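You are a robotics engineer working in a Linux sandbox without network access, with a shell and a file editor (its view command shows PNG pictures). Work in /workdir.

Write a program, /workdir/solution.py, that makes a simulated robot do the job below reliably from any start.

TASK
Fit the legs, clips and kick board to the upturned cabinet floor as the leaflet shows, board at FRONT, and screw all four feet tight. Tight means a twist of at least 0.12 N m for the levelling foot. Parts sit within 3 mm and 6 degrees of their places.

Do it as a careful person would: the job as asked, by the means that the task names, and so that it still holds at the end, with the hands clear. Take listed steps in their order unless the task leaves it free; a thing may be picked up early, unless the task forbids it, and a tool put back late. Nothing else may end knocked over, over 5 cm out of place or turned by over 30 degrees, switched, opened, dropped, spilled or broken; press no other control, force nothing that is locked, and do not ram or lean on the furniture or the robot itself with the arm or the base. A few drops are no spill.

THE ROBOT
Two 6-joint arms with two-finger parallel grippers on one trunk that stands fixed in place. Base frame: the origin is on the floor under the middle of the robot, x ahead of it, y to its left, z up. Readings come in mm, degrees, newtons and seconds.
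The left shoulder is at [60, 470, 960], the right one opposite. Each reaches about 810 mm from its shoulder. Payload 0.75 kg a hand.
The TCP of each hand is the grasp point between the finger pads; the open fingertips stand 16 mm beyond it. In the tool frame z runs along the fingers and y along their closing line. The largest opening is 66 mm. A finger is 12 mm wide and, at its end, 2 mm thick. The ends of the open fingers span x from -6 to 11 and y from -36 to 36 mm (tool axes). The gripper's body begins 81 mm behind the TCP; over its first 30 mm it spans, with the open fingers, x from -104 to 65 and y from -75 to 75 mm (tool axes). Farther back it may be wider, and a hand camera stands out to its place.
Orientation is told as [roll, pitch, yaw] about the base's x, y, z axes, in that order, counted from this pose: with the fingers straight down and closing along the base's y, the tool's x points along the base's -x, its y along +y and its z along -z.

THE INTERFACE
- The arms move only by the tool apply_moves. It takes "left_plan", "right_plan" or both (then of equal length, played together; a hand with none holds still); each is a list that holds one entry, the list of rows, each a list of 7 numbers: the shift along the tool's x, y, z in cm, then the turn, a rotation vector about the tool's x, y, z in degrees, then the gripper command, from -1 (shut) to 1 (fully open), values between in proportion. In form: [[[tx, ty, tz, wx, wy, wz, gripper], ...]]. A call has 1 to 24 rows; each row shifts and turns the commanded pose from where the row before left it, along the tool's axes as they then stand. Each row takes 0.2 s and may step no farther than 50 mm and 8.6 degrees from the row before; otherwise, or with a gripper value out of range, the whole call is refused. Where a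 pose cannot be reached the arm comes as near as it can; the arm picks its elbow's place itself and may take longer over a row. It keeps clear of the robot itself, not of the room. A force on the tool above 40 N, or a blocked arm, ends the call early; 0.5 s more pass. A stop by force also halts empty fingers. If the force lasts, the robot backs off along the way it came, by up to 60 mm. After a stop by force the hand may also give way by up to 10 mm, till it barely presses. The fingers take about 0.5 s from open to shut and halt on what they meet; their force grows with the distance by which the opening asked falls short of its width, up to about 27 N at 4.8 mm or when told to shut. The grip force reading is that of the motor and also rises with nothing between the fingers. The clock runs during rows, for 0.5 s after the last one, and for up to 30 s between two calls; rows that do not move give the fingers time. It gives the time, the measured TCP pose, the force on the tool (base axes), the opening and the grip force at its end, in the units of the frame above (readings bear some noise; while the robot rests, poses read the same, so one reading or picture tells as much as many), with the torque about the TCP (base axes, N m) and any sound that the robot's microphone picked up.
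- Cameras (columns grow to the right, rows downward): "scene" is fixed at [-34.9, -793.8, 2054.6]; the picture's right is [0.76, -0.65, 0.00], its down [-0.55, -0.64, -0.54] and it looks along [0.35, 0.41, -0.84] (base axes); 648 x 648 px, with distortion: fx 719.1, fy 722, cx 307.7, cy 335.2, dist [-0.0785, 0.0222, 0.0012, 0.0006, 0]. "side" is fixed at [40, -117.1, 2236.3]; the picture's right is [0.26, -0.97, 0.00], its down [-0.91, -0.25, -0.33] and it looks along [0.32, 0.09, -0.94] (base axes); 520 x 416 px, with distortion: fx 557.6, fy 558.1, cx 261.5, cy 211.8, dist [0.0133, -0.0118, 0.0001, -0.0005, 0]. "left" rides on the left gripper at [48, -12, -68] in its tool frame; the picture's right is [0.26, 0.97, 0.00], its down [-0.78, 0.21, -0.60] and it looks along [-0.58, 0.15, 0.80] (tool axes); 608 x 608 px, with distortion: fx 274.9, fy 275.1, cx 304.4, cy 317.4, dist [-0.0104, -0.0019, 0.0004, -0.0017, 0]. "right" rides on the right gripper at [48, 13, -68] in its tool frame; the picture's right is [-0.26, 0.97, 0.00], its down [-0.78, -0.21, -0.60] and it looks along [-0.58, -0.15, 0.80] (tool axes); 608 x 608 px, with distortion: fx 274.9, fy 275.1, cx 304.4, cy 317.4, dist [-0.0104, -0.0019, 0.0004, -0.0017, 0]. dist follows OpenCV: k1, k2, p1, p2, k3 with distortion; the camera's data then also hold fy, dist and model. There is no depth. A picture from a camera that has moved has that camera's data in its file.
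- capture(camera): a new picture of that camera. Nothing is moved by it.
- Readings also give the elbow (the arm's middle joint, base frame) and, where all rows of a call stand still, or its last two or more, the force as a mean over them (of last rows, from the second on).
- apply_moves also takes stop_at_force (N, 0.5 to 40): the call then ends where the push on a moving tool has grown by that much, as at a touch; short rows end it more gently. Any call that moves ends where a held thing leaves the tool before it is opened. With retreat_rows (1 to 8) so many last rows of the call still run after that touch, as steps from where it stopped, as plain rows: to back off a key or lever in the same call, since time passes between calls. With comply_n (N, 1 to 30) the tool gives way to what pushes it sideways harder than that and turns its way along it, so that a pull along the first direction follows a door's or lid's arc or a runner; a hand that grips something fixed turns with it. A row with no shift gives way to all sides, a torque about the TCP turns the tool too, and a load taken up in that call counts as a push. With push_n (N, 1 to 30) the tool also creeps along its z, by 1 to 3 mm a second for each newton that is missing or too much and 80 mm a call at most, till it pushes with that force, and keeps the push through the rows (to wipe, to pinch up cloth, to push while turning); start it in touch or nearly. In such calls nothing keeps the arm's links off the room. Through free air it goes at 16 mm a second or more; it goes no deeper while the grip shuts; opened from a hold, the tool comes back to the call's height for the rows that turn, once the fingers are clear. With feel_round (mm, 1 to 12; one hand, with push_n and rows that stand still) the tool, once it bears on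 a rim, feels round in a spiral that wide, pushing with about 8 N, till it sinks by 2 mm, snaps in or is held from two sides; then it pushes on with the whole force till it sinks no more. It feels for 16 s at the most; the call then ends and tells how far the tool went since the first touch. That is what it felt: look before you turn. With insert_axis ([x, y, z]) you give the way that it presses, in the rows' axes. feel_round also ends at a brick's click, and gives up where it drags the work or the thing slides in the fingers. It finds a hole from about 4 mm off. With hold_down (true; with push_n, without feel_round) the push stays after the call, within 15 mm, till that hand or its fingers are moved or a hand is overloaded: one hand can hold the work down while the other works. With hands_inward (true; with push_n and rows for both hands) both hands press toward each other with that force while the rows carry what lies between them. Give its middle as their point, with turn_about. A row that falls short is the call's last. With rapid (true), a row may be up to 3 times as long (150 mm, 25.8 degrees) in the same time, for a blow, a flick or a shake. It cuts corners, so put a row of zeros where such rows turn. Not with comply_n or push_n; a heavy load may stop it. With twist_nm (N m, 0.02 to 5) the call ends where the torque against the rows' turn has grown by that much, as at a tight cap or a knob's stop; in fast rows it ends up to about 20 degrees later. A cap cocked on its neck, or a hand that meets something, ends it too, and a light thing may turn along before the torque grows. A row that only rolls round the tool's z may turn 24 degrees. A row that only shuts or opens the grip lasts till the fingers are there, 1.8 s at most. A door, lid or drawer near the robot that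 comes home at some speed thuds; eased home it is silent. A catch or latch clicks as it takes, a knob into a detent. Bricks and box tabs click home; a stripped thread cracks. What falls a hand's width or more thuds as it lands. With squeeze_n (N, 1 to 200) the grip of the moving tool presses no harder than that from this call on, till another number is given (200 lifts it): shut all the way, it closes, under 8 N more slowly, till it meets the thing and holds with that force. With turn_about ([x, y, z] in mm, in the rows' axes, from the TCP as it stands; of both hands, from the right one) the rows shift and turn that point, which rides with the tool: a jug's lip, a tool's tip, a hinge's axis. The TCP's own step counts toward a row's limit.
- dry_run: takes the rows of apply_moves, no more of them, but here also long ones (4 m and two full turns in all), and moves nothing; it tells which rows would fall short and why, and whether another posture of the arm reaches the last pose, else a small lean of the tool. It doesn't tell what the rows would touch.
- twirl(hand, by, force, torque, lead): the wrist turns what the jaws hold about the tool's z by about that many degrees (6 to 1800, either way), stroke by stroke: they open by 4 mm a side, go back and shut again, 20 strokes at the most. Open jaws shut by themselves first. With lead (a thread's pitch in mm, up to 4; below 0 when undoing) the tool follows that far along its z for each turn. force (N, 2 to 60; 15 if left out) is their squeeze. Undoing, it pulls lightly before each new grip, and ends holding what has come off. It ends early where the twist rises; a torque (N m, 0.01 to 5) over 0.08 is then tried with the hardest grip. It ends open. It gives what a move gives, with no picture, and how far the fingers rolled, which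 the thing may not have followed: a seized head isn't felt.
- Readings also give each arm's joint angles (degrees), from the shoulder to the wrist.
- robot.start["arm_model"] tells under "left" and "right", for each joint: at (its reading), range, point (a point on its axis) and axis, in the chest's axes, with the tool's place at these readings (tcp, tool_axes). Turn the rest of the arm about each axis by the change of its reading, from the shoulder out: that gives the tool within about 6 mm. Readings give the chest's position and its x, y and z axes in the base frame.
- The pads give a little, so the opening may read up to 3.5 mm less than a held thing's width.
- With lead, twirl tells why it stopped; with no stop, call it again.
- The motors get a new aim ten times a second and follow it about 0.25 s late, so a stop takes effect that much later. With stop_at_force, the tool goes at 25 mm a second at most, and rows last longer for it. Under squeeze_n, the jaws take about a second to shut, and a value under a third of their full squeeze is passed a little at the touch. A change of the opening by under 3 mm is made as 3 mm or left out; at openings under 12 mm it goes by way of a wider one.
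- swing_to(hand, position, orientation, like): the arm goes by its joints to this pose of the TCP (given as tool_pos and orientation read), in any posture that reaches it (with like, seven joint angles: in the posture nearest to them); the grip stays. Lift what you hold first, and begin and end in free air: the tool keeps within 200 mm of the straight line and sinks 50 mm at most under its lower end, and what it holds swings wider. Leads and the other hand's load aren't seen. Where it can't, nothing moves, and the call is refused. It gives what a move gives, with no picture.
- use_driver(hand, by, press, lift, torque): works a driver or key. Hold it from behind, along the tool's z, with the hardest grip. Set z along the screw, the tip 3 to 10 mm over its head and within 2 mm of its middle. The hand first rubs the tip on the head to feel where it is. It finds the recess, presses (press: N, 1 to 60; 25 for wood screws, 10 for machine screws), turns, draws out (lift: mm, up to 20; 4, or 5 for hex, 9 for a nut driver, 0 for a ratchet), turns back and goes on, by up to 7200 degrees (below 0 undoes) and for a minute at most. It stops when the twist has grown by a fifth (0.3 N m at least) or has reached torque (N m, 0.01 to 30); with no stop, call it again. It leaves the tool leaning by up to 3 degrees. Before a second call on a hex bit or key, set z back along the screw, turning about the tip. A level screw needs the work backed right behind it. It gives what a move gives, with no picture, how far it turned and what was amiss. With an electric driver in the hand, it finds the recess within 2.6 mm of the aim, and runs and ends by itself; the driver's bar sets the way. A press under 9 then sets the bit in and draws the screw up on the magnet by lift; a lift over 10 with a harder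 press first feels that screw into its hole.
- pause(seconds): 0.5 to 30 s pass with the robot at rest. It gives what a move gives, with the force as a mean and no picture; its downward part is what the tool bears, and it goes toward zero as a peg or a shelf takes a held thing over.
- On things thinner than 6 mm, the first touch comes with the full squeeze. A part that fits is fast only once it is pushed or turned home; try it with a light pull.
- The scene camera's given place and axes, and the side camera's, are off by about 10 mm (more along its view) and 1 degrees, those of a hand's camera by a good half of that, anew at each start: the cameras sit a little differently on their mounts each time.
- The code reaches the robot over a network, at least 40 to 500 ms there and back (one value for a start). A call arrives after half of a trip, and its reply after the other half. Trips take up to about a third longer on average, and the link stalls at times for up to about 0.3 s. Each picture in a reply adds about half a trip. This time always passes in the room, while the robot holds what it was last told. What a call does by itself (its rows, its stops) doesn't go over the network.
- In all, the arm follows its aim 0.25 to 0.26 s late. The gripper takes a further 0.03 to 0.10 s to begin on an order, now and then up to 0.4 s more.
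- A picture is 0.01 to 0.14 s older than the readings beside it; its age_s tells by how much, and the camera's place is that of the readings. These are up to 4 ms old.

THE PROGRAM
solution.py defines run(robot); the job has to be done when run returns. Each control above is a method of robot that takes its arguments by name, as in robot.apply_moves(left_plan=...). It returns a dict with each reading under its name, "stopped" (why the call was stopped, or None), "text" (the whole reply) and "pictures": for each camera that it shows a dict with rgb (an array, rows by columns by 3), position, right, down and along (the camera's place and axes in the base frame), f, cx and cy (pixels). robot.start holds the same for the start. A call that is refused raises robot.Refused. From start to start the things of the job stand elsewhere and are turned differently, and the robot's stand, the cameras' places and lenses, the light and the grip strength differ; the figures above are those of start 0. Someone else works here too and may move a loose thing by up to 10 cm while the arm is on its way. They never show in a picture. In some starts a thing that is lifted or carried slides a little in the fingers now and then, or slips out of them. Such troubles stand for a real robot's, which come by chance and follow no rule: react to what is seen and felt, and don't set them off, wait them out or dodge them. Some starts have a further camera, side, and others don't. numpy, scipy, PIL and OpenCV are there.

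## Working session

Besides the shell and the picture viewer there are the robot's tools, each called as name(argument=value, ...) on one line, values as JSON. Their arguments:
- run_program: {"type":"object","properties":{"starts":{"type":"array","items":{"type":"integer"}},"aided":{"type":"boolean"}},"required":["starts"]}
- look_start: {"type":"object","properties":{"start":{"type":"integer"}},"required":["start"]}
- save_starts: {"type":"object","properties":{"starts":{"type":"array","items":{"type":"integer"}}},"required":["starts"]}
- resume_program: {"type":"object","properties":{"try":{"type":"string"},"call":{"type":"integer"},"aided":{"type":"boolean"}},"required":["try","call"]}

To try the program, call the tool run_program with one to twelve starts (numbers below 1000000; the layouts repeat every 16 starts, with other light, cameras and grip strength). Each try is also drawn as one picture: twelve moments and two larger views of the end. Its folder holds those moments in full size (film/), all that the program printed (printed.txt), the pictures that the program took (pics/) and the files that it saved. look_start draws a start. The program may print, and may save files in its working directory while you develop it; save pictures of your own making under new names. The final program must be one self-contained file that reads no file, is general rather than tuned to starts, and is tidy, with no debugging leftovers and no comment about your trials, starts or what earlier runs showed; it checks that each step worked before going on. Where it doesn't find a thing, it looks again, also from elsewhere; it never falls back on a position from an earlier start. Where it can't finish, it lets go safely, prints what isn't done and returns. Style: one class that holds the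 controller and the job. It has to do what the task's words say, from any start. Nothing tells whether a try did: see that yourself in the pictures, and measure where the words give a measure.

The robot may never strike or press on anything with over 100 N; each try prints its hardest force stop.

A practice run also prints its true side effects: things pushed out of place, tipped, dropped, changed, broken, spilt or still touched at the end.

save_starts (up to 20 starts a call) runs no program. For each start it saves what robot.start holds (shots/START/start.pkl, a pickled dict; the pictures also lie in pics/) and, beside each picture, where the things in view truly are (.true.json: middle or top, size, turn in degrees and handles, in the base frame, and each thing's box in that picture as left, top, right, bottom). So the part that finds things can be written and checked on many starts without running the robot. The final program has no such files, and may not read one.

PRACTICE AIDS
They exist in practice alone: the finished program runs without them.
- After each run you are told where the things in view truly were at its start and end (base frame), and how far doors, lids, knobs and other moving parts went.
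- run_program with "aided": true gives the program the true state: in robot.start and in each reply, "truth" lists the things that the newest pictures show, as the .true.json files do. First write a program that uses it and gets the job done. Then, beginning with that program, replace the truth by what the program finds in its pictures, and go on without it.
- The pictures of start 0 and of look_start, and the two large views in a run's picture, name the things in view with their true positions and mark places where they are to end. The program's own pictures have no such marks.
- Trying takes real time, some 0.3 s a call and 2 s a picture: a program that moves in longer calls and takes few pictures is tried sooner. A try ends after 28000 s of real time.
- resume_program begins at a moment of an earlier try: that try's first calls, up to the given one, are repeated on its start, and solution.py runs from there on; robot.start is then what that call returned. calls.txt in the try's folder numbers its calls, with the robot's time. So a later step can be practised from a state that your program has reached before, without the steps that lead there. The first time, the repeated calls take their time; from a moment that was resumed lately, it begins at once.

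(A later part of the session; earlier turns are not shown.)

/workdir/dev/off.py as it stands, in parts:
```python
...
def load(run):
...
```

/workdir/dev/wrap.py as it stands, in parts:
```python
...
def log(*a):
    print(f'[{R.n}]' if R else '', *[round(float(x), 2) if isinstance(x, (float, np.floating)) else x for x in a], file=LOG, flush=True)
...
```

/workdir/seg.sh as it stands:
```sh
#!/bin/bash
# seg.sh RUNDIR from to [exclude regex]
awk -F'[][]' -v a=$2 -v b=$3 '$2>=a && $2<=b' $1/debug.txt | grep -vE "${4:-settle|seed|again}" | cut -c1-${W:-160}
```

```bash
cd /workdir; grep -E 'bo[0-9]+:|seed board|again board' runs/036_start1024/debug.txt | head -60 | sed -E 's/(pa|re|cl|le|fo)[0-9]+H?:[0-9.]+\/[0-9]+\??//g' | cut -c1-120 | tr -s ' '; sed -n 40,95p src/32_seeds.py
```

```text
[13] seed board [497. 197.] 0.31 68
[13] seed board [467. 206.] 0.28 79
[13] seed board [419. 227.] 0.82 60
[13] look 7 left 5.5s bo1:0.82/60 
[13] again board 10.5 7.2 10.4 0.73
[13] look 9 left 4.4s bo1:0.71/70 
[13] again board 11.85 -4.4 1.0 0.61
[13] look 11 left 4.4s bo1:0.53/79 
[13] look 13 left 2.8s bo1:0.81/127 
[24] again board 6.75 4.8 8.2 0.82
[24] look 24 right 4.9s bo1:0.76/37 
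[40] look 40 right 1.8s bo1:0.87/61 
[42] look 42 right 0.9s bo1:1.00/22 
[49] again board 8.85 -9.4 5.8 0.71
[49] look 49 right 1.5s bo1:0.71/52 
[101] again board 6.75 -7.2 -5.6 0.46
[101] look 101 right 4.5s bo1:0.43/42 
[105] again board 7.95 3.2 4.2 0.68
[105] look 105 right 2.5s bo1:0.66/53 
[136] look 136 right 1.9s bo1:0.87/54 
[138] look 138 right 1.9s bo1:0.96/23 
[140] look 140 right 1.5s bo1:0.96/23 
[149] look 149 right 1.2s bo1:0.96/23 
[163] again board 6.75 -2.2 -3.4 0.5
[163] look 163 right 2.3s bo1:0.53/32 
[191] look 191 left 0.7s bo1:0.82/33 
[203] again board 6.75 -3.4 -5.8 0.47
[203] look 203 right 1.9s bo1:0.50/38 
[206] again board 6.75 -5.2 -4.2 0.46
[206] look 206 right 1.1s bo1:0.47/38 
[250] again board 9.45 -6.8 0.6 0.59
[250] look 250 left 1.5s bo1:0.51/63 
[252] again board 9.3 -11.2 -4.2 0.53
[252] look 252 left 1.6s bo1:0.42/62 
[258] again board 7.95 -4.8 -1.8 0.53
[258] look 258 left 1.6s bo1:0.47/53 
[268] again board 6.75 -2.4 -2.0 0.53
[268] look 268 left 3.0s bo1:0.50/44 
[270] again board 6.75 4.0 -6.6 0.51
[270] look 270 left 3.5s bo1:0.71/35 
[274] look 274 left 0.7s bo1:0.83/12 
[304] again board -12.2 0.6 -70.6 0.3
[304] again board 18.3 0.6 -16.6 0.52
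[304] look 304 right 4.4s bo1:0.60/122 
[307] again board -15.9 -41.0 -81.0 0.25
[307] again board 31.8 -41.0 -77.2 0.35
[307] again board 31.8 -41.0 -81.4 0.25
[307] again board 31.8 -41.0 -36.0 0.37
[307] again board 31.8 -41.0 -115.8 0.13
[307] again board 23.85 -41.0 -23.0 0.47
[307] look 307 left 11.8s bo1:0.35/160 
[312] again board -5.9 -25.2 -10.2 0.47
[312] again board 11.8 -25.2 -10.4 0.53
[312] again board 11.8 -25.2 -2.4 0.59
[312] again board 16.35 -2.4 -7.2 0.53
[312] look 312 right 6.8s bo1:0.59/109 
[314] again board -5.3 3.6 5.6 0.79
[314] again board 6.75 5.6 6.6 0.79
[314] look 314 right 3.5s bo1:0.79/34 
[318] again board -4.5 -8.0 -25.6 0.24
                   ('grey', -0.5, ring(33, [33], 16))]),
    'clip': ([0], [('red', 1.0, ring(18.5, (5, 12), 16)),
                   ('red', -0.5, np.vstack([ring(28, [7]), ring(5, [7], 6)]))]),
}


# The turns about its own axis among which a part's edges decide.
SPINS = dict(board=(0, 180), leg=range(0, 90, 5), clip=range(0, 360, 8))


def on_grid(view, camera, image, z, unseen):
    """The image as it lies on a level plane."""
    points = apply(inv(camera), np.dstack([GRID, z + 0 * GRID[..., 0]]))
    pixels = project(view, points)
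    return np.where((points[..., 2] > 20) & in_sight(view, pixels), sample(image, pixels), unseen)


def likenesses(view, camera):
    """For each material, how much each pixel looks like it; the table is the greenest wide patch."""
    red, green, blue = np.moveaxis(np.log(view.image + 10), -1, 0)
    tone = np.dstack([(red + green + blue) / 3, green - (red + blue) / 2, red - blue])
    patch = np.stack([on_grid(view, camera, tone[..., k].copy(), TABLE_Z, np.nan)[INNER].ravel() for k in range(3)], 1)
    patch = patch[(np.abs(patch[:, 2]) < 0.3) & (patch[:, 1] > 0.02)]
    table = np.median(patch[patch[:, 1] >= np.median(patch[:, 1])], 0) if len(patch) else (4.87, 0.11, 0)
    return {material: (1 / (1 + (((tone - table - middle) / spread) ** 2).sum(2) ** 3)).astype(np.float32)
            for material, (middle, spread) in TONES.items()}


def covered(view, scene):
    """The pixels at which the scene's things stand."""
    rows, columns = view.hidden.shape
    pixels = np.moveaxis(np.mgrid[2:rows:4, 2:columns:4][::-1], 0, -1).astype(float)
    index = cast(scene, rays_of(view, pixels.reshape(-1, 2)))[2].reshape(pixels.shape[:2])
    return cv2.resize((index >= 0).astype(np.uint8), (columns, rows), interpolation=cv2.INTER_NEAREST) > 0


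def seeds(view, camera, likeness, kind, floor, stance):
    """The poses at which the colours look most like such a thing in this stance; floor holds the
    grid's heights."""
    yaws, groups = PROBES[kind]
    if not stands(stance):
        yaws = [0] if on_end(stance) else range(0, 360, 15)
        groups = [(material, weight, 3 * np.round(apply(stance, points) / 3)) for material, weight, points in groups]
    layers = {(material, z): on_grid(view, camera, likeness[material], floor + z, UNSEEN)
              for material, _, points in groups for z in np.unique(points[:, 2])}
    best, turn = np.zeros(floor.shape, np.float32), np.zeros(floor.shape)
    for yaw in yaws:
        score = sum(np.float32(weight / len(points)) * sum(
            np.roll(layers[material, z], (-round(x / CELL), -round(y / CELL)), (0, 1))
            for x, y, z in points @ rot_z(yaw).T) for material, weight, points in groups)
        best, turn = np.maximum(best, score), np.where(score > best, yaw, turn)
    peaks = np.argwhere((best == cv2.dilate(best, np.ones((15, 15)))) & (best > 0.42))
    return [upright((*GRID[i, j], floor[i, j]), turn[i, j]) @ stance
            for i, j in sorted(peaks, key=lambda peak: -best[tuple(peak)])]
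```

```bash
cd /workdir; cat fits.py; python3 fits.py runs/036_start1024 3 0.55 7 9 11 13 252 270; cat dev/off.py
```

```text
import sys,glob,cv2
from mont import mont
d=sys.argv[1]; cols=int(sys.argv[2]); sc=float(sys.argv[3]); ims=[]
for n in sys.argv[4:]:
    for p in sorted(glob.glob(f'{d}/st/fit_{int(n):04d}_*.jpg')): ims.append(cv2.imread(p))
mont(ims,cols,'v/a.png',sc)
"""Offline helpers: load the program and a recorded run."""
import glob, pickle, sys, time, os
import numpy as np, cv2
sys.path.insert(0, '/workdir')
from mont import mont, gam, plot
for f in sorted(glob.glob('/workdir/src/*.py')): pass
exec(compile(''.join(open(f).read() for f in sorted(glob.glob('/workdir/src/*.py'))), 'src', 'exec'))
exec(open('/workdir/dev/draw.py').read())
np.set_printoptions(precision=2, suppress=True, linewidth=200)

def load(run):
    L = pickle.load(open(run + '/log.pkl', 'rb'))
    files = {c: sorted(glob.glob(run + f'/pics/*_{c}.png'), key=lambda f: int(os.path.basename(f).split('_')[0])) for c in ('left', 'right')}
    for n, e in enumerate(L):
        for c, p in e.get('reply', {}).get('pictures', {}).items():
            if c in ('left', 'right'):
                p['file'] = files[c].pop(0); p['rgb'] = cv2.imread(p['file'])[..., ::-1].copy()
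    return L

class Fake:
    class Refused(Exception): pass
    def __init__(s, L): s.L = L; s.start = L[0]['reply']; s.n = 0
    def __getattr__(s, name):
        def call(**k):
            s.n += 1; e = s.L[s.n]; assert e['name'] == name, (s.n, name, e['name'])
            if 'refused' in e: raise s.Refused(e['refused'])
            return e['reply']
        return call

def views_of(f, L):
    out = {a.side: [] for a in f.arms}
    for n, e in enumerate(L):
        if e['name'] == 'capture':
            arm = f.arms[e['args']['camera'] == 'right']; f.robot.n = n - 1
            v = f.capture(arm); v.n = n; out[arm.side].append(v)
        elif 'reply' in e: f.reading = e['reply']
    return out

def start_truth(n):
    import json
    T = {}
    for p in glob.glob(f'/workdir/shots/{n % 16}/pics/*.true.json'):
        for t in json.load(open(p))['things']: T[(t['name'], tuple(t['centre']))] = t
    tt = true_things(T.values()); tt.sort(key=lambda t: ['panel', 'board', 'rest', 'leg', 'foot', 'clip'].index(t[0]))
    return tt

import gzip
def log(*a): print(*[round(float(x), 2) if isinstance(x, (float, np.floating)) else x for x in a]) if VERBOSE else None
VERBOSE = False
def looks(run): return sorted(int(os.path.basename(p)[:4]) for p in glob.glob(run + '/st/*.pkl.gz'))
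_cache = {}
def before_look(run, n):
    """The fitter, arm and view as they were just before look n was studied."""
    if run not in _cache:
        L = pickle.load(open(run + '/log.pkl', 'rb')); first = 0
        m = [l for l in open(run + '/debug.txt') if 'resumed' in l]
        if m: first = int(m[0][1:m[0].index(']')])
        files = {c: sorted(glob.glob(run + f'/pics/*_{c}.png'), key=lambda f: int(os.path.basename(f).split('_')[0])) for c in ('left', 'right')}
        pics = {}
        for k in range(len(L) - 1, 0, -1):
            for c, p in L[k].get('reply', {}).get('pictures', {}).items():
                if c in files: p['file'] = files[c].pop(); pics[k + first] = (p, L[k]['reply'].get('truth'))
        _cache[run] = pics
    p, truth = _cache[run][n]; p = dict(p, rgb=cv2.imread(p['file'])[..., ::-1].copy())
    d, side, read, opening, search = pickle.load(gzip.open(f'{run}/st/{n:04d}.pkl.gz'))
    f = Fitter.__new__(Fitter); f.disproved = []; f.__dict__.update(d); view = read_picture(p); view.read, view.opening, view.n, view.truth, view.search = read, opening, n, truth, search
    return f, f.arms[side == 'right'], view
```

View /workdir/v/a.png

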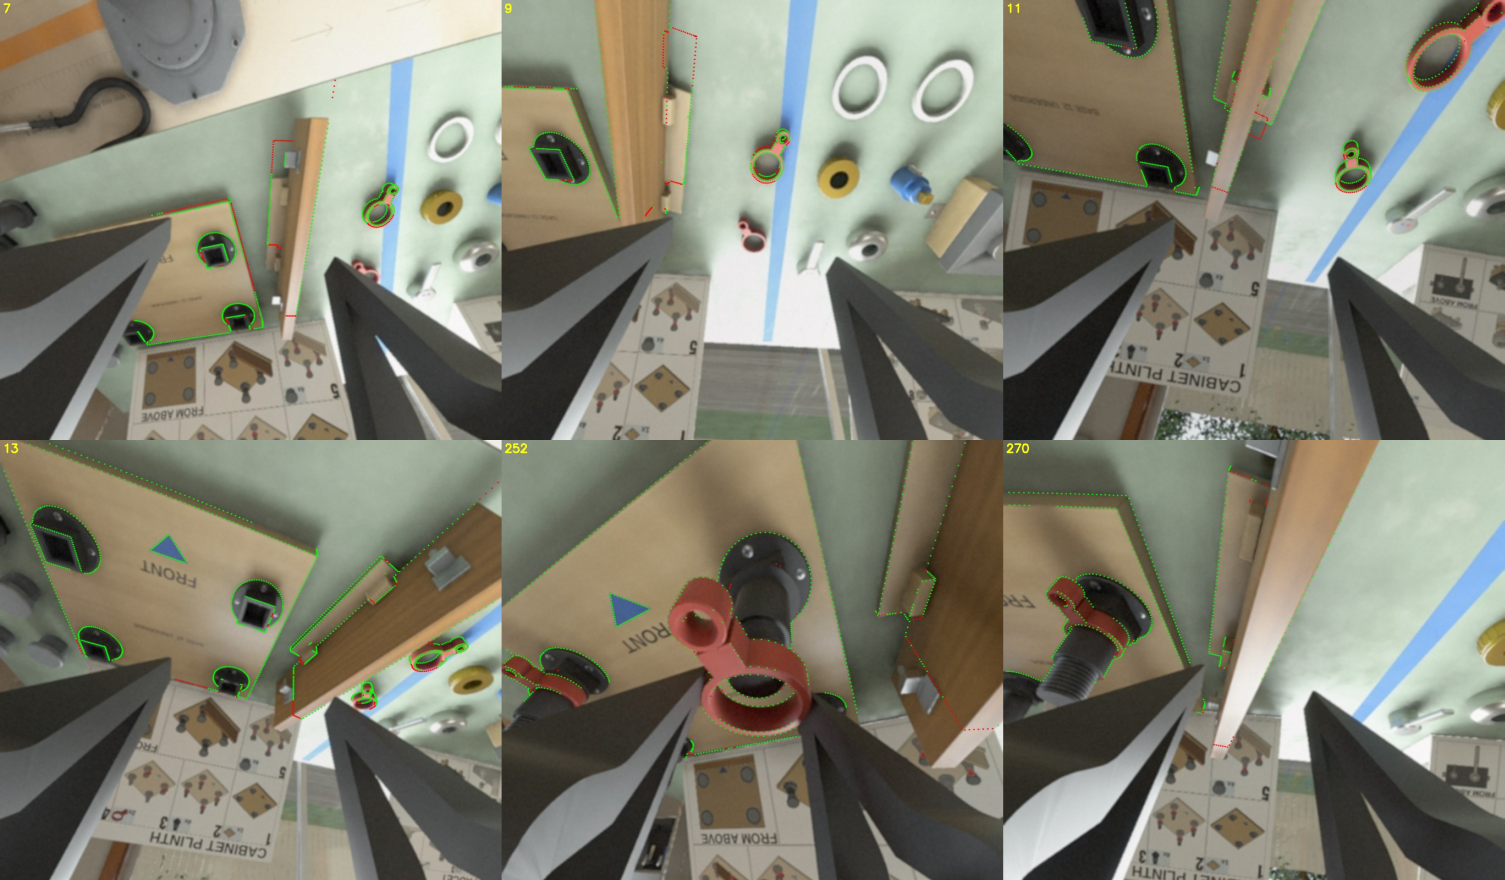

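```bash
cd /workdir; grep -E 'bo[0-9]+H?:|seed board|SETBACK|plan front board|approach|like|pressed|true ' runs/036_start1023/debug.txt | awk -F'[][]' '$2<30 || $2>200' | sed -E 's/(pa|re|cl|le|fo)[0-9]+H?:[0-9.]+\/[0-9]+\??//g; s/true .*\| //' | cut -c1-130 | tr -s ' ' | head -90
```

```text
[13] seed board [494. 224.] 0.96 130
[13] look 7 left 5.0s bo1:0.96/130 
[13] look 9 left 4.4s bo1:0.95/102 
[13] look 11 left 2.5s bo1:0.98/65 
[13] look 13 left 2.5s bo1:0.88/313 
[24] look 18 right 3.8s bo1:0.93/147 
[24] look 24 right 6.1s bo1:0.83/60 
[26] look 26 right 3.0s bo1:0.88/108 
[26] approach [-0.41 -0.26 0. 0.03 -0. -0.01] 31.06
[204] look 204 right 1.4s bo1:0.67/99 
[211] look 211 right 0.8s bo1:0.80/97 
[211] like 1.12
[213] look 213 right 1.6s bo1:0.95/77 
[215] look 215 right 0.6s bo1:0.95/73 
[222] pressed [ 2.16 -3.81 0.14] [2.2, 2.5, 3.1]
[224] look 224 right 1.5s bo1:0.89/62 
[231] pressed [ 1.34 -4.91 0.36] [-4.3, -4.2, 2.7]
[233] pressed [1.14 0.74 0.18] [1.5, 1.3, 13.5]
[237] look 237 right 3.9s bo1:0.76/68 
[240] look 240 left 1.9s bo1:0.96/78 
[240] approach [ 0.61 -0.78 0.01 -0.02 0.02 -0.2 ] 8.69
[244] look 244 left 1.4s bo1:0.75/59 
[248] look 248 left 1.2s bo1:0.75/68 
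[248] like 1.03
[250] look 250 left 1.8s bo1:0.85/117 
[252] look 252 left 0.8s bo1:0.91/86 
[260] pressed [ 1.35 -3.88 0.28] [-4.5, 4.9, 2.4]
[262] look 262 left 0.9s bo1:0.97/38 
[267] pressed [ 1.1 -3.49 0.27] [1.5, -1.4, 5.1]
[269] pressed [0.13 0.72 0.37] [-7.6, 6.8, 10.2]
[273] look 273 left 1.1s bo1:1.00/24 
[273] plan front board [499.27 226.14 758.09] left 10.45 tilt 15.0 z 78.78 [ -65. 0. 18. 0. -0. -100.52]
[275] look 275 left 3.6s bo1:0.99/71 
[275] approach [-0.01 0.25 0.01 0.01 -0.01 -0.03] 40.0
[279] look 279 left 0.6s bo1:0.97/69 
[287] look 287 left 0.6s bo1H:1.00/16 
[287] like 1.88
[293] look 293 left 1.2s bo1H:1.00/13 
[295] look 295 left 0.9s bo1H:0.35/17 
[302] pressed [ 1.69 -0.31 0.59] [15.0, -19.9, 5.6]
[306] look 306 left 0.9s bo1:0.85/71 
[306] plan front board [434.32 -0.14 768.01] right 3.13 tilt 15.0 z 78.78 None
[309] look 309 right 5.5s bo1:0.01/113? 
[309] SETBACK a board is not where it was
[313] seed board [384.59 -4.74] 0.16 51
[313] seed board [389.79 -4.09] 0.11 83
[313] seed board [394.42 -3.51] 0.0 22
[315] seed board [384.53 -4.72] 0.03 58
[315] seed board [389.72 -4.07] 0.15 95
[315] seed board [394.35 -3.49] 0.18 88
[317] seed board [384.5 -4.78] 0.5 28
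[317] seed board [389.69 -4.13] 0.09 105
[317] seed board [394.33 -3.55] 0.05 147
[320] seed board [384.26 -4.97] 0.09 64
[320] seed board [389.45 -4.31] 0.21 24
[320] seed board [394.08 -3.73] 0.0 0
[322] seed board [384.27 -5.02] 0.23 52
[322] seed board [389.47 -4.36] 0.38 71
[322] seed board [394.1 -3.78] 0.55 0
[325] seed board [ 899. -172.] 0.18 158
[325] seed board [384.17 -4.84] 0.22 27
[325] seed board [389.37 -4.18] 0.16 19
[325] seed board [394. -3.6] 0.38 42
[328] seed board [384.17 -4.78] 0.54 13
[328] seed board [389.37 -4.13] 0.12 51
[328] seed board [394. -3.54] 0.13 89
[330] seed board [384.08 -4.84] 0.25 72
[330] seed board [389.27 -4.19] 0.66 44
[330] seed board [393.91 -3.61] 0.06 77
[333] seed board [384.06 -4.82] 0.23 53
[333] seed board [389.25 -4.16] 0.18 88
[333] seed board [393.88 -3.58] 0.45 84
[335] seed board [383.99 -4.8 ] 0.11 35
[335] seed board [389.18 -4.15] 0.36 22
[335] seed board [393.81 -3.57] 0.1 97
[337] seed board [384.07 -4.81] 0.0 0
[337] seed board [389.27 -4.15] 0.0 0
[337] seed board [393.9 -3.57] 0.0 0
[339] seed board [ 836. -115.] 0.25 157
[339] seed board [384.04 -4.82] 0.0 0
[339] seed board [389.23 -4.17] 0.0 0
[339] seed board [393.86 -3.59] 0.0 0
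[342] seed board [384.11 -4.64] 0.12 76
[342] seed board [389.31 -3.99] 0.55 44
[342] seed board [393.94 -3.41] 0.2 81
[344] seed board [384.13 -4.4 ] 0.0 0
[344] seed board [389.32 -3.76] 0.28 25
[344] seed board [393.95 -3.18] 0.28 39
[346] seed board [384.15 -4.5 ] 0.0 0
[346] seed board [389.34 -3.85] 0.0 0
```

```bash
cd /workdir; W=170 ./seg.sh runs/036_start1023 280 310 'seed'; python3 fits.py runs/036_start1023 3 0.55 287 293 295 306 309 313
```

```text
[280]    settle [ 0.64 -1.89  0.14] [0. 0. 0. 0. 0. 0.]
[281]    settle [ 2.22 -0.22  0.2 ] [-0.27  0.18  0.95  0.06 -0.04 -0.01]
[282]    settle [ 0.97 -4.04  0.72] [ 0.52 -0.61  1.06  0.02 -0.07 -0.1 ]
[283]    settle [1.83 1.53 0.4 ] [ 0.99 -0.72  2.56 -0.22 -0.3  -0.24]
[284]    settle [1.82 1.64 0.26] [ 0.07 -0.7   1.79 -0.12 -0.14 -0.19]
[285]    width 15.6 30.1
[287]   look 287 left 0.6s pa0:0.99/115 bo1H:1.00/16 re2:1.00/63 le5:0.84/25
[287]        in hand [  25.64    0.2    75.98  118.95 -118.74  -16.33]
[287]    like 1.88
[288] !! stopped: stopped in row 23 (left hand): the force on the tool passed its limit at 40 N (the readings are from after the stop); the commanded pose is now the meas
[290] !! stopped: stopped in row 3 (left hand): the force on the tool passed its limit at 40 N (the readings are from after the stop); the commanded pose is now the measu
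[293]   look 293 left 1.2s pa0:0.96/229 bo1H:1.00/13 re2:0.83/288 cl3:0.88/59 cl4:0.90/109 le5:0.91/22 le6:0.86/72 le8:0.81/70 fo9:0.98/65 fo10:0.78/59 fo11:1.00/28 fo12:
[293]        in hand [  25.65    0.17   76.01  118.93 -118.71  -16.44]
[295]   look 295 left 0.9s pa0:0.94/145 bo1H:0.35/17 re2:0.95/111 cl3:0.80/82 cl4:0.75/85 le6:0.62/24 le8:0.72/39 fo12:0.86/22
[295]        in hand [  25.61    0.19   76.11  118.9  -118.76  -16.37]
[295]    settle [ 0.81 -8.18  1.73] [0. 0. 0. 0. 0. 0.]
[296]    settle [ 1.34 -8.32  0.98] [0. 0. 0. 0. 0. 0.]
[297]    settle [ 1.03 -8.26  0.41] [-0.54  0.4   1.5  -0.35 -0.2   0.28]
[298]    settle [ 0.83 -8.33  0.59] [-0.91  0.05  3.   -0.55 -0.25  0.25]
[299]    settle [ 0.62 -8.24  0.42] [-1.13 -0.31  4.5  -0.84 -0.25  0.25]
[300]    settle [ 1.6  -8.28  0.46] [-0.85 -0.45  6.   -1.04 -0.3   0.27]
[301]    settle [ 1.45 -8.28  0.46] [-0.07 -0.62  6.   -1.1  -0.52  0.33]
[302]    pressed [ 1.69 -0.31  0.59] [15.0, -19.9, 5.6]
[306]   look 306 left 0.9s pa0:0.99/147 bo1:0.85/71 re2:1.00/80 cl3:0.87/92 cl4:0.93/109 le6:0.68/34 le8:0.76/38
[306] plan front board [434.32  -0.14 768.01] right 3.13 tilt 15.0 z 78.78 None
[309]     again board 16.95 -67.8 -67.8 0.01
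[309]   look 309 right 5.5s pa0:0.80/220 bo1:0.01/113? re2:0.84/57 cl3:0.18/56? cl4:0.90/101 le6:0.86/56 le7:0.89/36 le8:0.28/36
[309] SETBACK a board is not where it was
```

View /workdir/v/a.png

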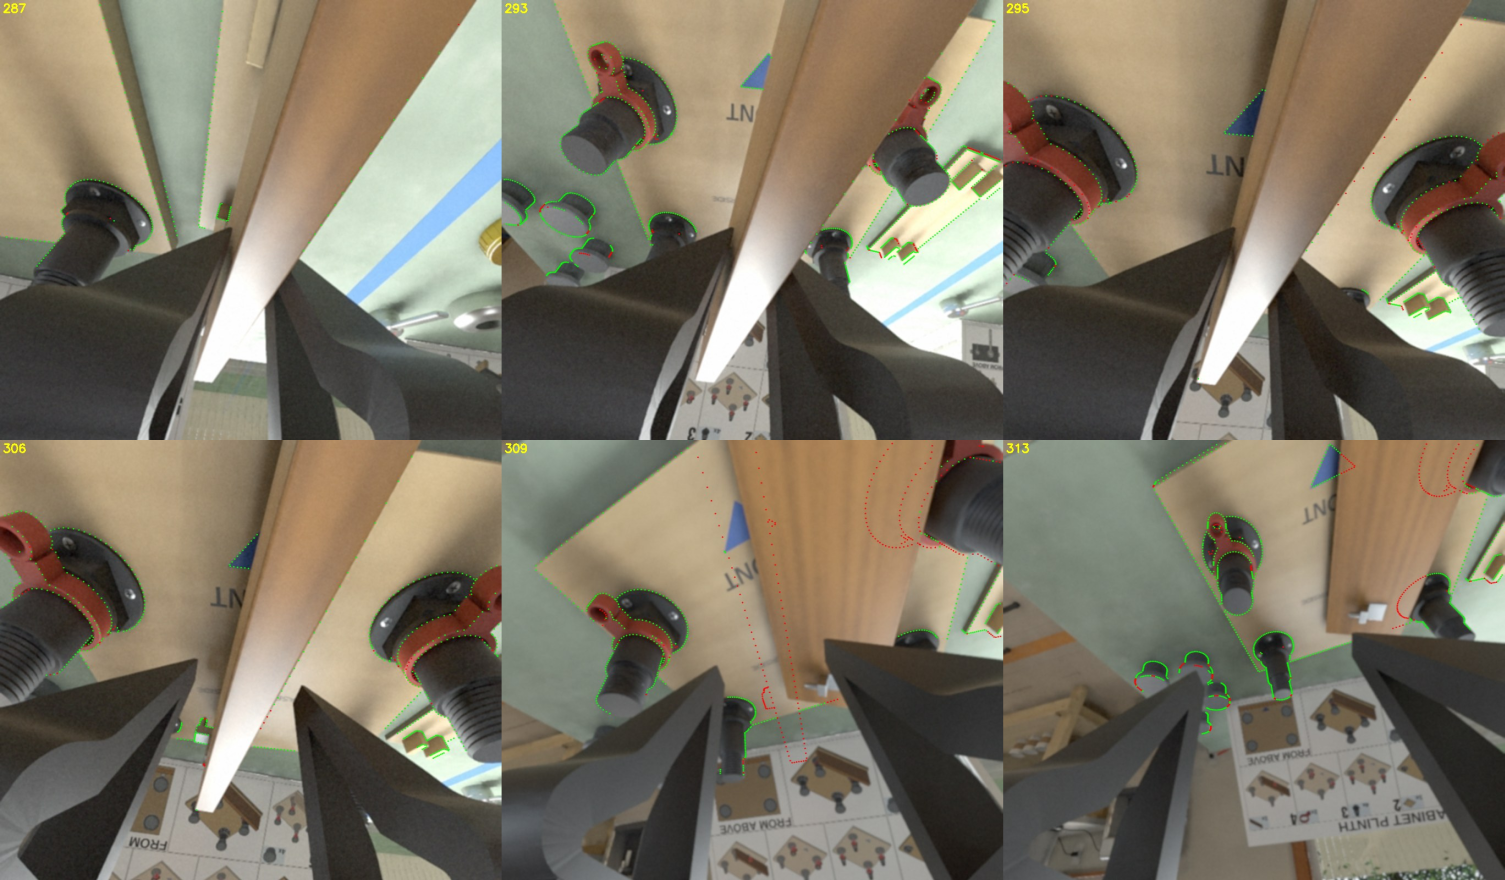

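```bash
cd /workdir; cat > /tmp/c.py <<'EOF'
import pickle,sys,numpy as np
L=pickle.load(open(sys.argv[1]+'/log.pkl','rb')); a,b=int(sys.argv[2]),int(sys.argv[3]); side=sys.argv[4]
for n in range(a,b+1):
    e=L[n]; r=e.get('reply',{}); A=e['args']
    d=''
    if e['name']=='apply_moves':
        k=[k for k in A if k.endswith('plan')][0]; d=f'{k[0]} {len(A[k][0])} rows'
    elif e['name']=='swing_to': d=str(np.round(A['position'],1))+str(np.round(A['orientation'],1))
    if e['name']=='capture': continue
    print(n,e['name'][:5],d,'REFUSED '+str(e['refused'])[:150] if 'refused' in e else '', r.get(side+'_tool_pos'), r.get(side+'_orientation'), r.get(side+'_force'), r.get(side+'_joint angles'), (r.get('stopped') or '')[:300] if len(sys.argv)>5 else (r.get('stopped') or '')[:30], [k[:150] for k in r if 'reach' in k or len(k)>40])
EOF
python3 /tmp/c.py runs/036_start1023 285 308 left x
```

```text
285 apply l 3 rows  [505.1, 211.9, 839.7] [-3.4, -15.6, -0.6] [3.2, -1.5, 0.0] [32.1, 31.0, 0.0, 90.1, -7.4, 44.1, 35.7]  ["left joints allow a turn about the tool's z of"]
286 apply l 4 rows  [503.3, 211.6, 850.5] [-3.7, -15.4, -0.7] [0.9, -0.9, -6.0] [32.1, 29.6, 0.0, 90.1, -6.7, 45.4, 34.9]  ["left joints allow a turn about the tool's z of"]
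288 apply l 24 rows  [429.6, -13.4, 937.4] [-1.7, -13.9, -2.1] [-17.9, 25.8, -7.6] [55.9, 53.9, 0.0, 27.9, -10.1, 88.5, 52.9] stopped in row 23 (left hand): the force on the tool passed its limit at 40 N (the readings are from after the stop); the commanded pose is now the measured one ["left joints allow a turn about the tool's z of"]
289 swing [430.8 -14.8 963.1][ -3.9 -15.5  -1.5]  [429.0, -13.5, 933.9] [-1.6, -13.5, -2.2] [-8.8, 13.5, -9.2] [55.9, 54.1, 0.0, 28.2, -9.8, 88.4, 52.9]  []
290 apply l 3 rows  [429.3, -13.1, 934.3] [-1.8, -13.9, -2.3] [-4.4, 7.0, -3.6] [55.9, 53.1, 0.0, 30.1, -10.0, 87.1, 53.0] stopped in row 3 (left hand): the force on the tool passed its limit at 40 N (the readings are from after the stop); the commanded pose is now the measured one ["left joints allow a turn about the tool's z of"]
291 swing [430.6 -14.6 960. ][ -4.  -15.6  -1.7]  [429.2, -13.2, 937.5] [-1.9, -14.0, -2.4] [-12.7, 20.3, -9.3] [55.9, 53.0, 0.0, 29.7, -10.0, 87.4, 52.8]  []
292 apply l 2 rows  [430.2, -14.3, 939.3] [-2.4, -14.3, -2.3] [20.4, -29.6, -0.3] [55.9, 53.1, 0.0, 29.2, -10.0, 87.3, 52.8]  ["left joints allow a turn about the tool's z of"]
294 apply l 9 rows  [429.1, -13.8, 851.0] [-2.0, -13.9, -2.0] [4.6, -9.7, 0.3] [55.9, 53.6, 0.0, 45.0, -10.6, 71.7, 56.1]  ["left joints allow a turn about the tool's z of"]
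296 apply l 8 rows  [430.6, -14.8, 850.7] [-2.7, -14.4, -1.8] [1.5, -2.8, 7.5] [55.9, 53.3, 0.0, 45.8, -10.5, 70.5, 56.3]  ["left joints allow a turn about the tool's z of"]
297 apply l 8 rows  [430.3, -13.2, 850.7] [-3.0, -14.7, -1.1] [2.5, -4.1, 4.4] [55.8, 52.6, 0.0, 47.3, -10.8, 69.4, 57.1]  ["left joints allow a turn about the tool's z of"]
298 apply l 8 rows  [430.0, -13.2, 850.6] [-2.8, -14.8, -1.2] [13.3, -20.0, 8.1] [55.9, 52.7, 0.0, 47.0, -11.0, 69.7, 57.2]  ["left joints allow a turn about the tool's z of"]
299 apply l 8 rows  [429.0, -13.6, 850.7] [-3.0, -14.7, -1.2] [-1.9, 4.8, 2.8] [56.0, 52.4, 0.0, 47.6, -10.8, 69.3, 57.2]  ["left joints allow a turn about the tool's z of"]
300 apply l 8 rows  [428.0, -13.5, 850.7] [-3.3, -14.4, -1.2] [-11.3, 15.3, -1.4] [55.9, 52.2, 0.0, 48.0, -10.3, 69.0, 57.0]  ["left joints allow a turn about the tool's z of"]
301 apply l 8 rows  [430.8, -13.1, 850.7] [-3.1, -14.5, -1.2] [4.1, -6.1, 5.3] [55.8, 52.7, 0.0, 47.0, -10.6, 69.5, 56.9]  ["left joints allow a turn about the tool's z of"]
302 apply l 4 rows  [431.3, -13.9, 850.7] [-3.9, -15.2, -1.0] [15.0, -19.9, 5.6] [55.8, 52.0, 0.0, 48.6, -10.8, 67.8, 57.2]  ["left joints allow a turn about the tool's z of"]
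303 apply l 2 rows  [431.7, -14.7, 850.4] [-4.2, -15.4, -1.0] [6.5, -9.9, 9.8] [55.8, 51.9, 0.0, 48.8, -10.8, 67.2, 57.3]  ["left joints allow a turn about the tool's z of"]
304 apply l 3 rows  [431.2, -15.4, 850.0] [-4.4, -15.3, -1.0] [-0.6, 1.3, 4.3] [55.8, 51.9, 0.0, 48.9, -10.6, 67.1, 57.3]  ["left joints allow a turn about the tool's z of"]
305 apply l 6 rows  [429.4, -13.7, 860.5] [-3.7, -14.1, -1.5] [-7.4, 10.8, -2.3] [55.6, 51.7, 0.0, 46.9, -9.7, 70.3, 56.1]  ["left joints allow a turn about the tool's z of"]
307 apply l 24 rows  [271.0, 434.2, 1030.7] [-0.4, 0.6, 1.1] [6.8, -2.9, 0.9] [9.2, -27.0, 0.0, 121.5, 0.5, 86.0, 10.2]  ["left joints allow a turn about the tool's z of"]
308 apply r 22 rows  [270.3, 434.3, 1030.4] [-0.4, 0.7, 1.1] [6.4, -1.2, -0.1] [9.1, -27.0, 0.0, 121.7, 0.6, 86.1, 10.2]  ["right joints allow a turn about the tool's z of"]
```

```bash
cd /workdir; python3 - <<'EOF'
import pickle,glob,numpy as np
L=pickle.load(open('runs/036_start1023/log.pkl','rb'))
for n in (288,289,290,291):
    r=L[n]['reply']; print(n, sorted(k for k in r if not k.startswith(('left','right'))), r['time']); print((r.get('text') or '')[:420].replace('\n',' | '))
print(np.round(L[290]['args']['left_plan'][0],2)); print(np.round(L[292]['args']['left_plan'][0],2)); print(np.round(L[288]['args']['left_plan'][0][-6:],2))
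EOF
cat dev/rec.py; grep -n "SAG\|FRICTION\|STIFFNESS" src/10_geometry.py
```

```text
288 ['chest axes', 'chest position', 'pictures', 'stopped', 'stopped in row 23 (left hand)', 'stops so far', 'text', 'time', 'truth'] 668.3
time: 668.3 | left_tool_pos: [429.6, -13.4, 937.4] | left_orientation: [-1.7, -13.9, -2.1] | left_force: [-17.9, 25.8, -7.6] | left_ft_torque: [-0.24, -0.09, -0.04] | left_width: 15.6 | left_grasp_force: 30.3 | left_joint angles: [55.9, 53.9, 0.0, 27.9, -10.1, 88.5, 52.9] | left_elbow: [215.9, 239.9, 1089.0] | right_tool_pos: [242.7, -460.8, 1034.7] | right_orientation: [-1.1, 0.4, -2.9] | right_force: [0.0, -0.4, 0.4] | right_ft_torque: [0
289 ['chest axes', 'chest position', 'pictures', 'stopped', 'stops so far', 'text', 'time', 'truth'] 669.4
time: 669.4 | left_tool_pos: [429.0, -13.5, 933.9] | left_orientation: [-1.6, -13.5, -2.2] | left_force: [-8.8, 13.5, -9.2] | left_ft_torque: [-0.23, -0.22, -0.02] | left_width: 15.6 | left_grasp_force: 29.7 | left_joint angles: [55.9, 54.1, 0.0, 28.2, -9.8, 88.4, 52.9] | left_elbow: [215.9, 239.9, 1087.9] | right_tool_pos: [242.7, -460.8, 1034.7] | right_orientation: [-1.1, 0.4, -2.9] | right_force: [0.3, -0.1, 0.1] | right_ft_torque: [0.0
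290 ['chest axes', 'chest position', 'pictures', 'stopped', 'stopped in row 3 (left hand)', 'stops so far', 'text', 'time', 'truth'] 671.4
time: 671.4 | left_tool_pos: [429.3, -13.1, 934.3] | left_orientation: [-1.8, -13.9, -2.3] | left_force: [-4.4, 7.0, -3.6] | left_ft_torque: [0.03, 0.05, 0.02] | left_width: 15.6 | left_grasp_force: 30.5 | left_joint angles: [55.9, 53.1, 0.0, 30.1, -10.0, 87.1, 53.0] | left_elbow: [215.2, 242.0, 1091.9] | right_tool_pos: [242.7, -460.9, 1034.7] | right_orientation: [-1.1, 0.4, -2.9] | right_force: [-0.1, 0.7, 0.4] | right_ft_torque: [0.01, 
291 ['chest axes', 'chest position', 'pictures', 'stopped', 'stops so far', 'text', 'time', 'truth'] 672.6
time: 672.6 | left_tool_pos: [429.2, -13.2, 937.5] | left_orientation: [-1.9, -14.0, -2.4] | left_force: [-12.7, 20.3, -9.3] | left_ft_torque: [-0.29, -0.13, -0.02] | left_width: 15.6 | left_grasp_force: 29.8 | left_joint angles: [55.9, 53.0, 0.0, 29.7, -10.0, 87.4, 52.8] | left_elbow: [213.9, 242.1, 1093.0] | right_tool_pos: [242.7, -460.8, 1034.7] | right_orientation: [-1.1, 0.4, -2.9] | right_force: [1.3, 0.1, 0.4] | right_ft_torque: [0.
[[ 0.    0.    0.    0.    0.    0.   -1.  ]
 [-0.17 -0.06 -0.73  0.77 -0.65 -0.11 -1.  ]
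 [-0.18 -0.07 -0.73  0.77 -0.65 -0.11 -1.  ]]
[[-0.23 -0.08 -0.88  0.7  -0.66 -0.21 -1.  ]
 [-0.24 -0.09 -0.88  0.7  -0.66 -0.21 -1.  ]]
[[ 0.73 -0.88 -0.03  0.02 -0.01 -0.07 -1.  ]
 [ 0.    0.   -0.    0.    0.    0.   -1.  ]
 [-0.29 -0.13 -0.86  2.07 -1.55 -0.57 -1.  ]
 [ 0.    0.    0.    0.    0.    0.   -1.  ]
 [ 0.17  0.07  0.67 -0.49  0.44  0.12 -1.  ]
 [ 0.16  0.06  0.67 -0.49  0.44  0.12 -1.  ]]


# ======================================================================== development only
import pickle, time, traceback, sys, os
np.set_printoptions(precision=2, suppress=True, linewidth=200)


class Recorder:
    """Passes calls on to the robot and keeps the replies (without pixels)."""
    def __init__(s, robot):
        s.r = robot; s.Refused = robot.Refused; s.start = robot.start; s.n = 0
        s.log = [dict(name='start', args={}, reply=s.strip(robot.start))]
        s.truth = robot.start.get('truth')
    def strip(s, r):
        r = dict(r); r['pictures'] = {c: {k: v for k, v in p.items() if k != 'rgb'} for c, p in r.get('pictures', {}).items()}
        return r
    def __getattr__(s, name):
        def call(**k):
            s.n += 1
            try: r = getattr(s.r, name)(**k)
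            except s.Refused as e:
                log('!! refused', name, e); s.log.append(dict(name=name, args=k, refused=str(e))); raise
            s.log.append(dict(name=name, args=k, reply=s.strip(r)))
            if r.get('truth'): s.truth = r['truth']
            if r.get('stopped'): log('!! stopped:', r['stopped'])
            for key in r:
                if 'reach' in key or 'sound' in key or 'heard' in key: log('!!', key, r[key])
            return r
        return call
    def save(s): pickle.dump(s.log, open('log.pkl', 'wb'))
126:SAG = np.array([0, -2.9, -0.7, 0, -2.0, 0])
127:FRICTION = np.array([0.1, 0.35, 0.25, 0.14, 0.14, 0.14])
128:FRICTION_BY_LOAD = np.array([0, 1.85, 0, 0, 0, 0])
129:STIFFNESS = np.array([2.7, 2.7, 2.7, 1.0, 1.0, 1.0])
```

```bash
cd /workdir; python3 - <<'EOF'
import pickle,glob,numpy as np
L=pickle.load(open('runs/036_start1023/log.pkl','rb'))
last=None
for n,e in enumerate(L[:420]):
    r=e.get('reply',{}); p=r.get('left_tool_pos')
    if p and p[0]<300 and p[1]>400 and (last is None or np.abs(np.subtract(p,last)).max()>2): print(n,p,r['left_orientation'])
    if p: last=p
print(L[291]['reply']['text'][-700:]); print(L[290]['reply']['text'][-900:])
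EOF
sed -n 100,168p src/10_geometry.py
```

```text
16 [270.0, 441.4, 1038.6] [-2.3, -1.0, 0.1]
79 [267.3, 439.4, 1034.6] [-2.6, -1.2, 1.3]
197 [269.0, 437.5, 1036.5] [-2.4, -1.0, 1.6]
307 [271.0, 434.2, 1030.7] [-0.4, 0.6, 1.1]
323 [273.7, 436.8, 1030.3] [-0.8, 0.5, 0.9]
331 [272.7, 436.2, 1031.2] [-0.3, 0.3, 0.7]
347 [272.8, 435.0, 1029.4] [-0.3, 0.0, 1.1]
353 [274.3, 433.0, 1030.3] [-0.3, 0.3, 1.0]
369 [270.2, 432.5, 1029.6] [-0.2, 0.5, 1.2]
391 [271.8, 433.6, 1031.2] [-0.6, 0.4, 1.1]
399 [271.3, 437.3, 1029.7] [-0.4, 0.1, 0.8]
414 [272.2, 435.5, 1029.8] [-0.3, 0.2, 1.0]
6
left_tool_pos: [429.2, -13.2, 937.5]
left_orientation: [-1.9, -14.0, -2.4]
left_force: [-12.7, 20.3, -9.3]
left_ft_torque: [-0.29, -0.13, -0.02]
left_width: 15.6
left_grasp_force: 29.8
left_joint angles: [55.9, 53.0, 0.0, 29.7, -10.0, 87.4, 52.8]
left_elbow: [213.9, 242.1, 1093.0]
right_tool_pos: [242.7, -460.8, 1034.7]
right_orientation: [-1.1, 0.4, -2.9]
right_force: [1.3, 0.1, 0.4]
right_ft_torque: [0.0, 0.02, 0.03]
right_width: 57.7
right_grasp_force: 0.1
right_joint angles: [4.1, -33.3, 0.0, 125.0, -1.1, 88.9, 7.0]
right_elbow: [-55.0, -478.0, 1243.1]
chest position: [-0.1, 0.1, 959.9]
chest axes: [[1.0, 0.0, 0.0], [0.0, 1.0, 0.0], [0.0, 0.0, 1.0]]
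stops so far: 2, the hardest at 40 N
3, -13.1, 934.3]
left_orientation: [-1.8, -13.9, -2.3]
left_force: [-4.4, 7.0, -3.6]
left_ft_torque: [0.03, 0.05, 0.02]
left_width: 15.6
left_grasp_force: 30.5
left_joint angles: [55.9, 53.1, 0.0, 30.1, -10.0, 87.1, 53.0]
left_elbow: [215.2, 242.0, 1091.9]
right_tool_pos: [242.7, -460.9, 1034.7]
right_orientation: [-1.1, 0.4, -2.9]
right_force: [-0.1, 0.7, 0.4]
right_ft_torque: [0.01, -0.02, 0.02]
right_width: 57.7
right_grasp_force: 0.0
right_joint angles: [4.1, -33.3, 0.0, 125.0, -1.1, 88.9, 7.0]
right_elbow: [-55.0, -478.0, 1243.1]
left joints allow a turn about the tool's z of: [220.0, -120.0]
chest position: [-0.1, 0.1, 959.9]
chest axes: [[1.0, 0.0, 0.0], [0.0, 1.0, 0.0], [0.0, 0.0, 1.0]]
stops so far: 2, the hardest at 40 N
stopped in row 3 (left hand): the force on the tool passed its limit at 40 N (the readings are from after the stop); the commanded pose is now the measured one
    z = unit(target - position)
    x = unit(np.cross((0.01, 1, 0), z))
    return pose(position, np.c_[x, np.cross(z, x), z])


FINGERS_DOWN = np.diag([-1.0, 1.0, -1.0])


def hand_pose(position, heading, tilt):
    """Fingers that point down, tilted forward toward the heading, and close on a level line."""
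    return pose(position, rot_z(heading) @ rot_y(-tilt) @ FINGERS_DOWN)


# ---------------------------------------------------------------- arm kinematics
# Joints: base, shoulder, elbow, forearm roll, wrist pitch, wrist roll.

UPPER_ARM, ELBOW_OFFSET, FOREARM, HAND = 305.85, 11.227, 300.0, 199.7
REACH = 602.0

# The range that is used of each joint, and over how many degrees the cost of nearing its ends falls off.
JOINT_LOW = np.array([-120, -60, 30, -125, 6, -168])
JOINT_HIGH = np.array([120, 68, 165, 125, 120, 168])
JOINT_EASE = np.array([5, 2.5, 10, 5, 5, 5])

# The joints are soft: degrees by which they sag and stick (in part for each metre of lever on
# which the hand's weight acts), and the N m that a degree of lead gives.
SAG = np.array([0, -2.9, -0.7, 0, -2.0, 0])
FRICTION = np.array([0.1, 0.35, 0.25, 0.14, 0.14, 0.14])
FRICTION_BY_LOAD = np.array([0, 1.85, 0, 0, 0, 0])
STIFFNESS = np.array([2.7, 2.7, 2.7, 1.0, 1.0, 1.0])


def links(shoulder, q):
    """The tool's pose, and a point and the axis of each joint."""
    upper = rot_z(q[0]) @ rot_y(q[1])
    fore = upper @ rot_y(q[2])
    rolled = fore @ rot_z(q[3])
    tool = rolled @ rot_y(q[4]) @ rot_z(q[5])
    elbow = shoulder + UPPER_ARM * (upper @ rot_y(ELBOW_OFFSET))[:, 2]
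    wrist = elbow + FOREARM * fore[:, 2]
    points = np.array([shoulder, shoulder, elbow, wrist, wrist, wrist])
    axes = np.array([(0, 0, 1), upper[:, 1], upper[:, 1], fore[:, 2], rolled[:, 1], tool[:, 2]])
    return pose(wrist + HAND * tool[:, 2], tool), points, axes


def forward(shoulder, q):
    return links(shoulder, q)[0]


def inverse(shoulder, T, limit=605.0):
    """Joint angles for tool poses; beyond the limit the wrist is drawn toward the shoulder."""
    x, y, z = (T[..., :3, 3] - HAND * T[..., :3, 2] - shoulder).T
    span = np.clip(np.sqrt(x * x + y * y + z * z), 50, limit)
    bend = np.arccos((span ** 2 - UPPER_ARM ** 2 - FOREARM ** 2) / (2 * UPPER_ARM * FOREARM))
    lean = (np.arctan2(np.hypot(x, y), z)
            - np.arctan2(FOREARM * np.sin(bend), UPPER_ARM + FOREARM * np.cos(bend)))
    base, offset = np.arctan2(y, x), np.radians(ELBOW_OFFSET)
    M = Rotation.from_euler('zy', -np.transpose([base, lean + bend])).as_matrix() @ T[..., :3, :3]
    return np.degrees([base, lean - offset, bend + offset, np.arctan2(M[..., 1, 2], M[..., 0, 2]),
                       np.arccos(M[..., 2, 2].clip(-1, 1)), np.arctan2(M[..., 2, 1], -M[..., 2, 0])]).T


def levers(shoulder, q, behind=0.0):
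    """Torque on each joint (N m) of 1 N that pulls down at a point behind the TCP."""
    T, points, axes = links(shoulder, q)
    at = T[:3, 3] - behind * T[:3, 2]
    return (np.cross(at - points, (0, 0, -1)) * axes).sum(1) / 1000
```

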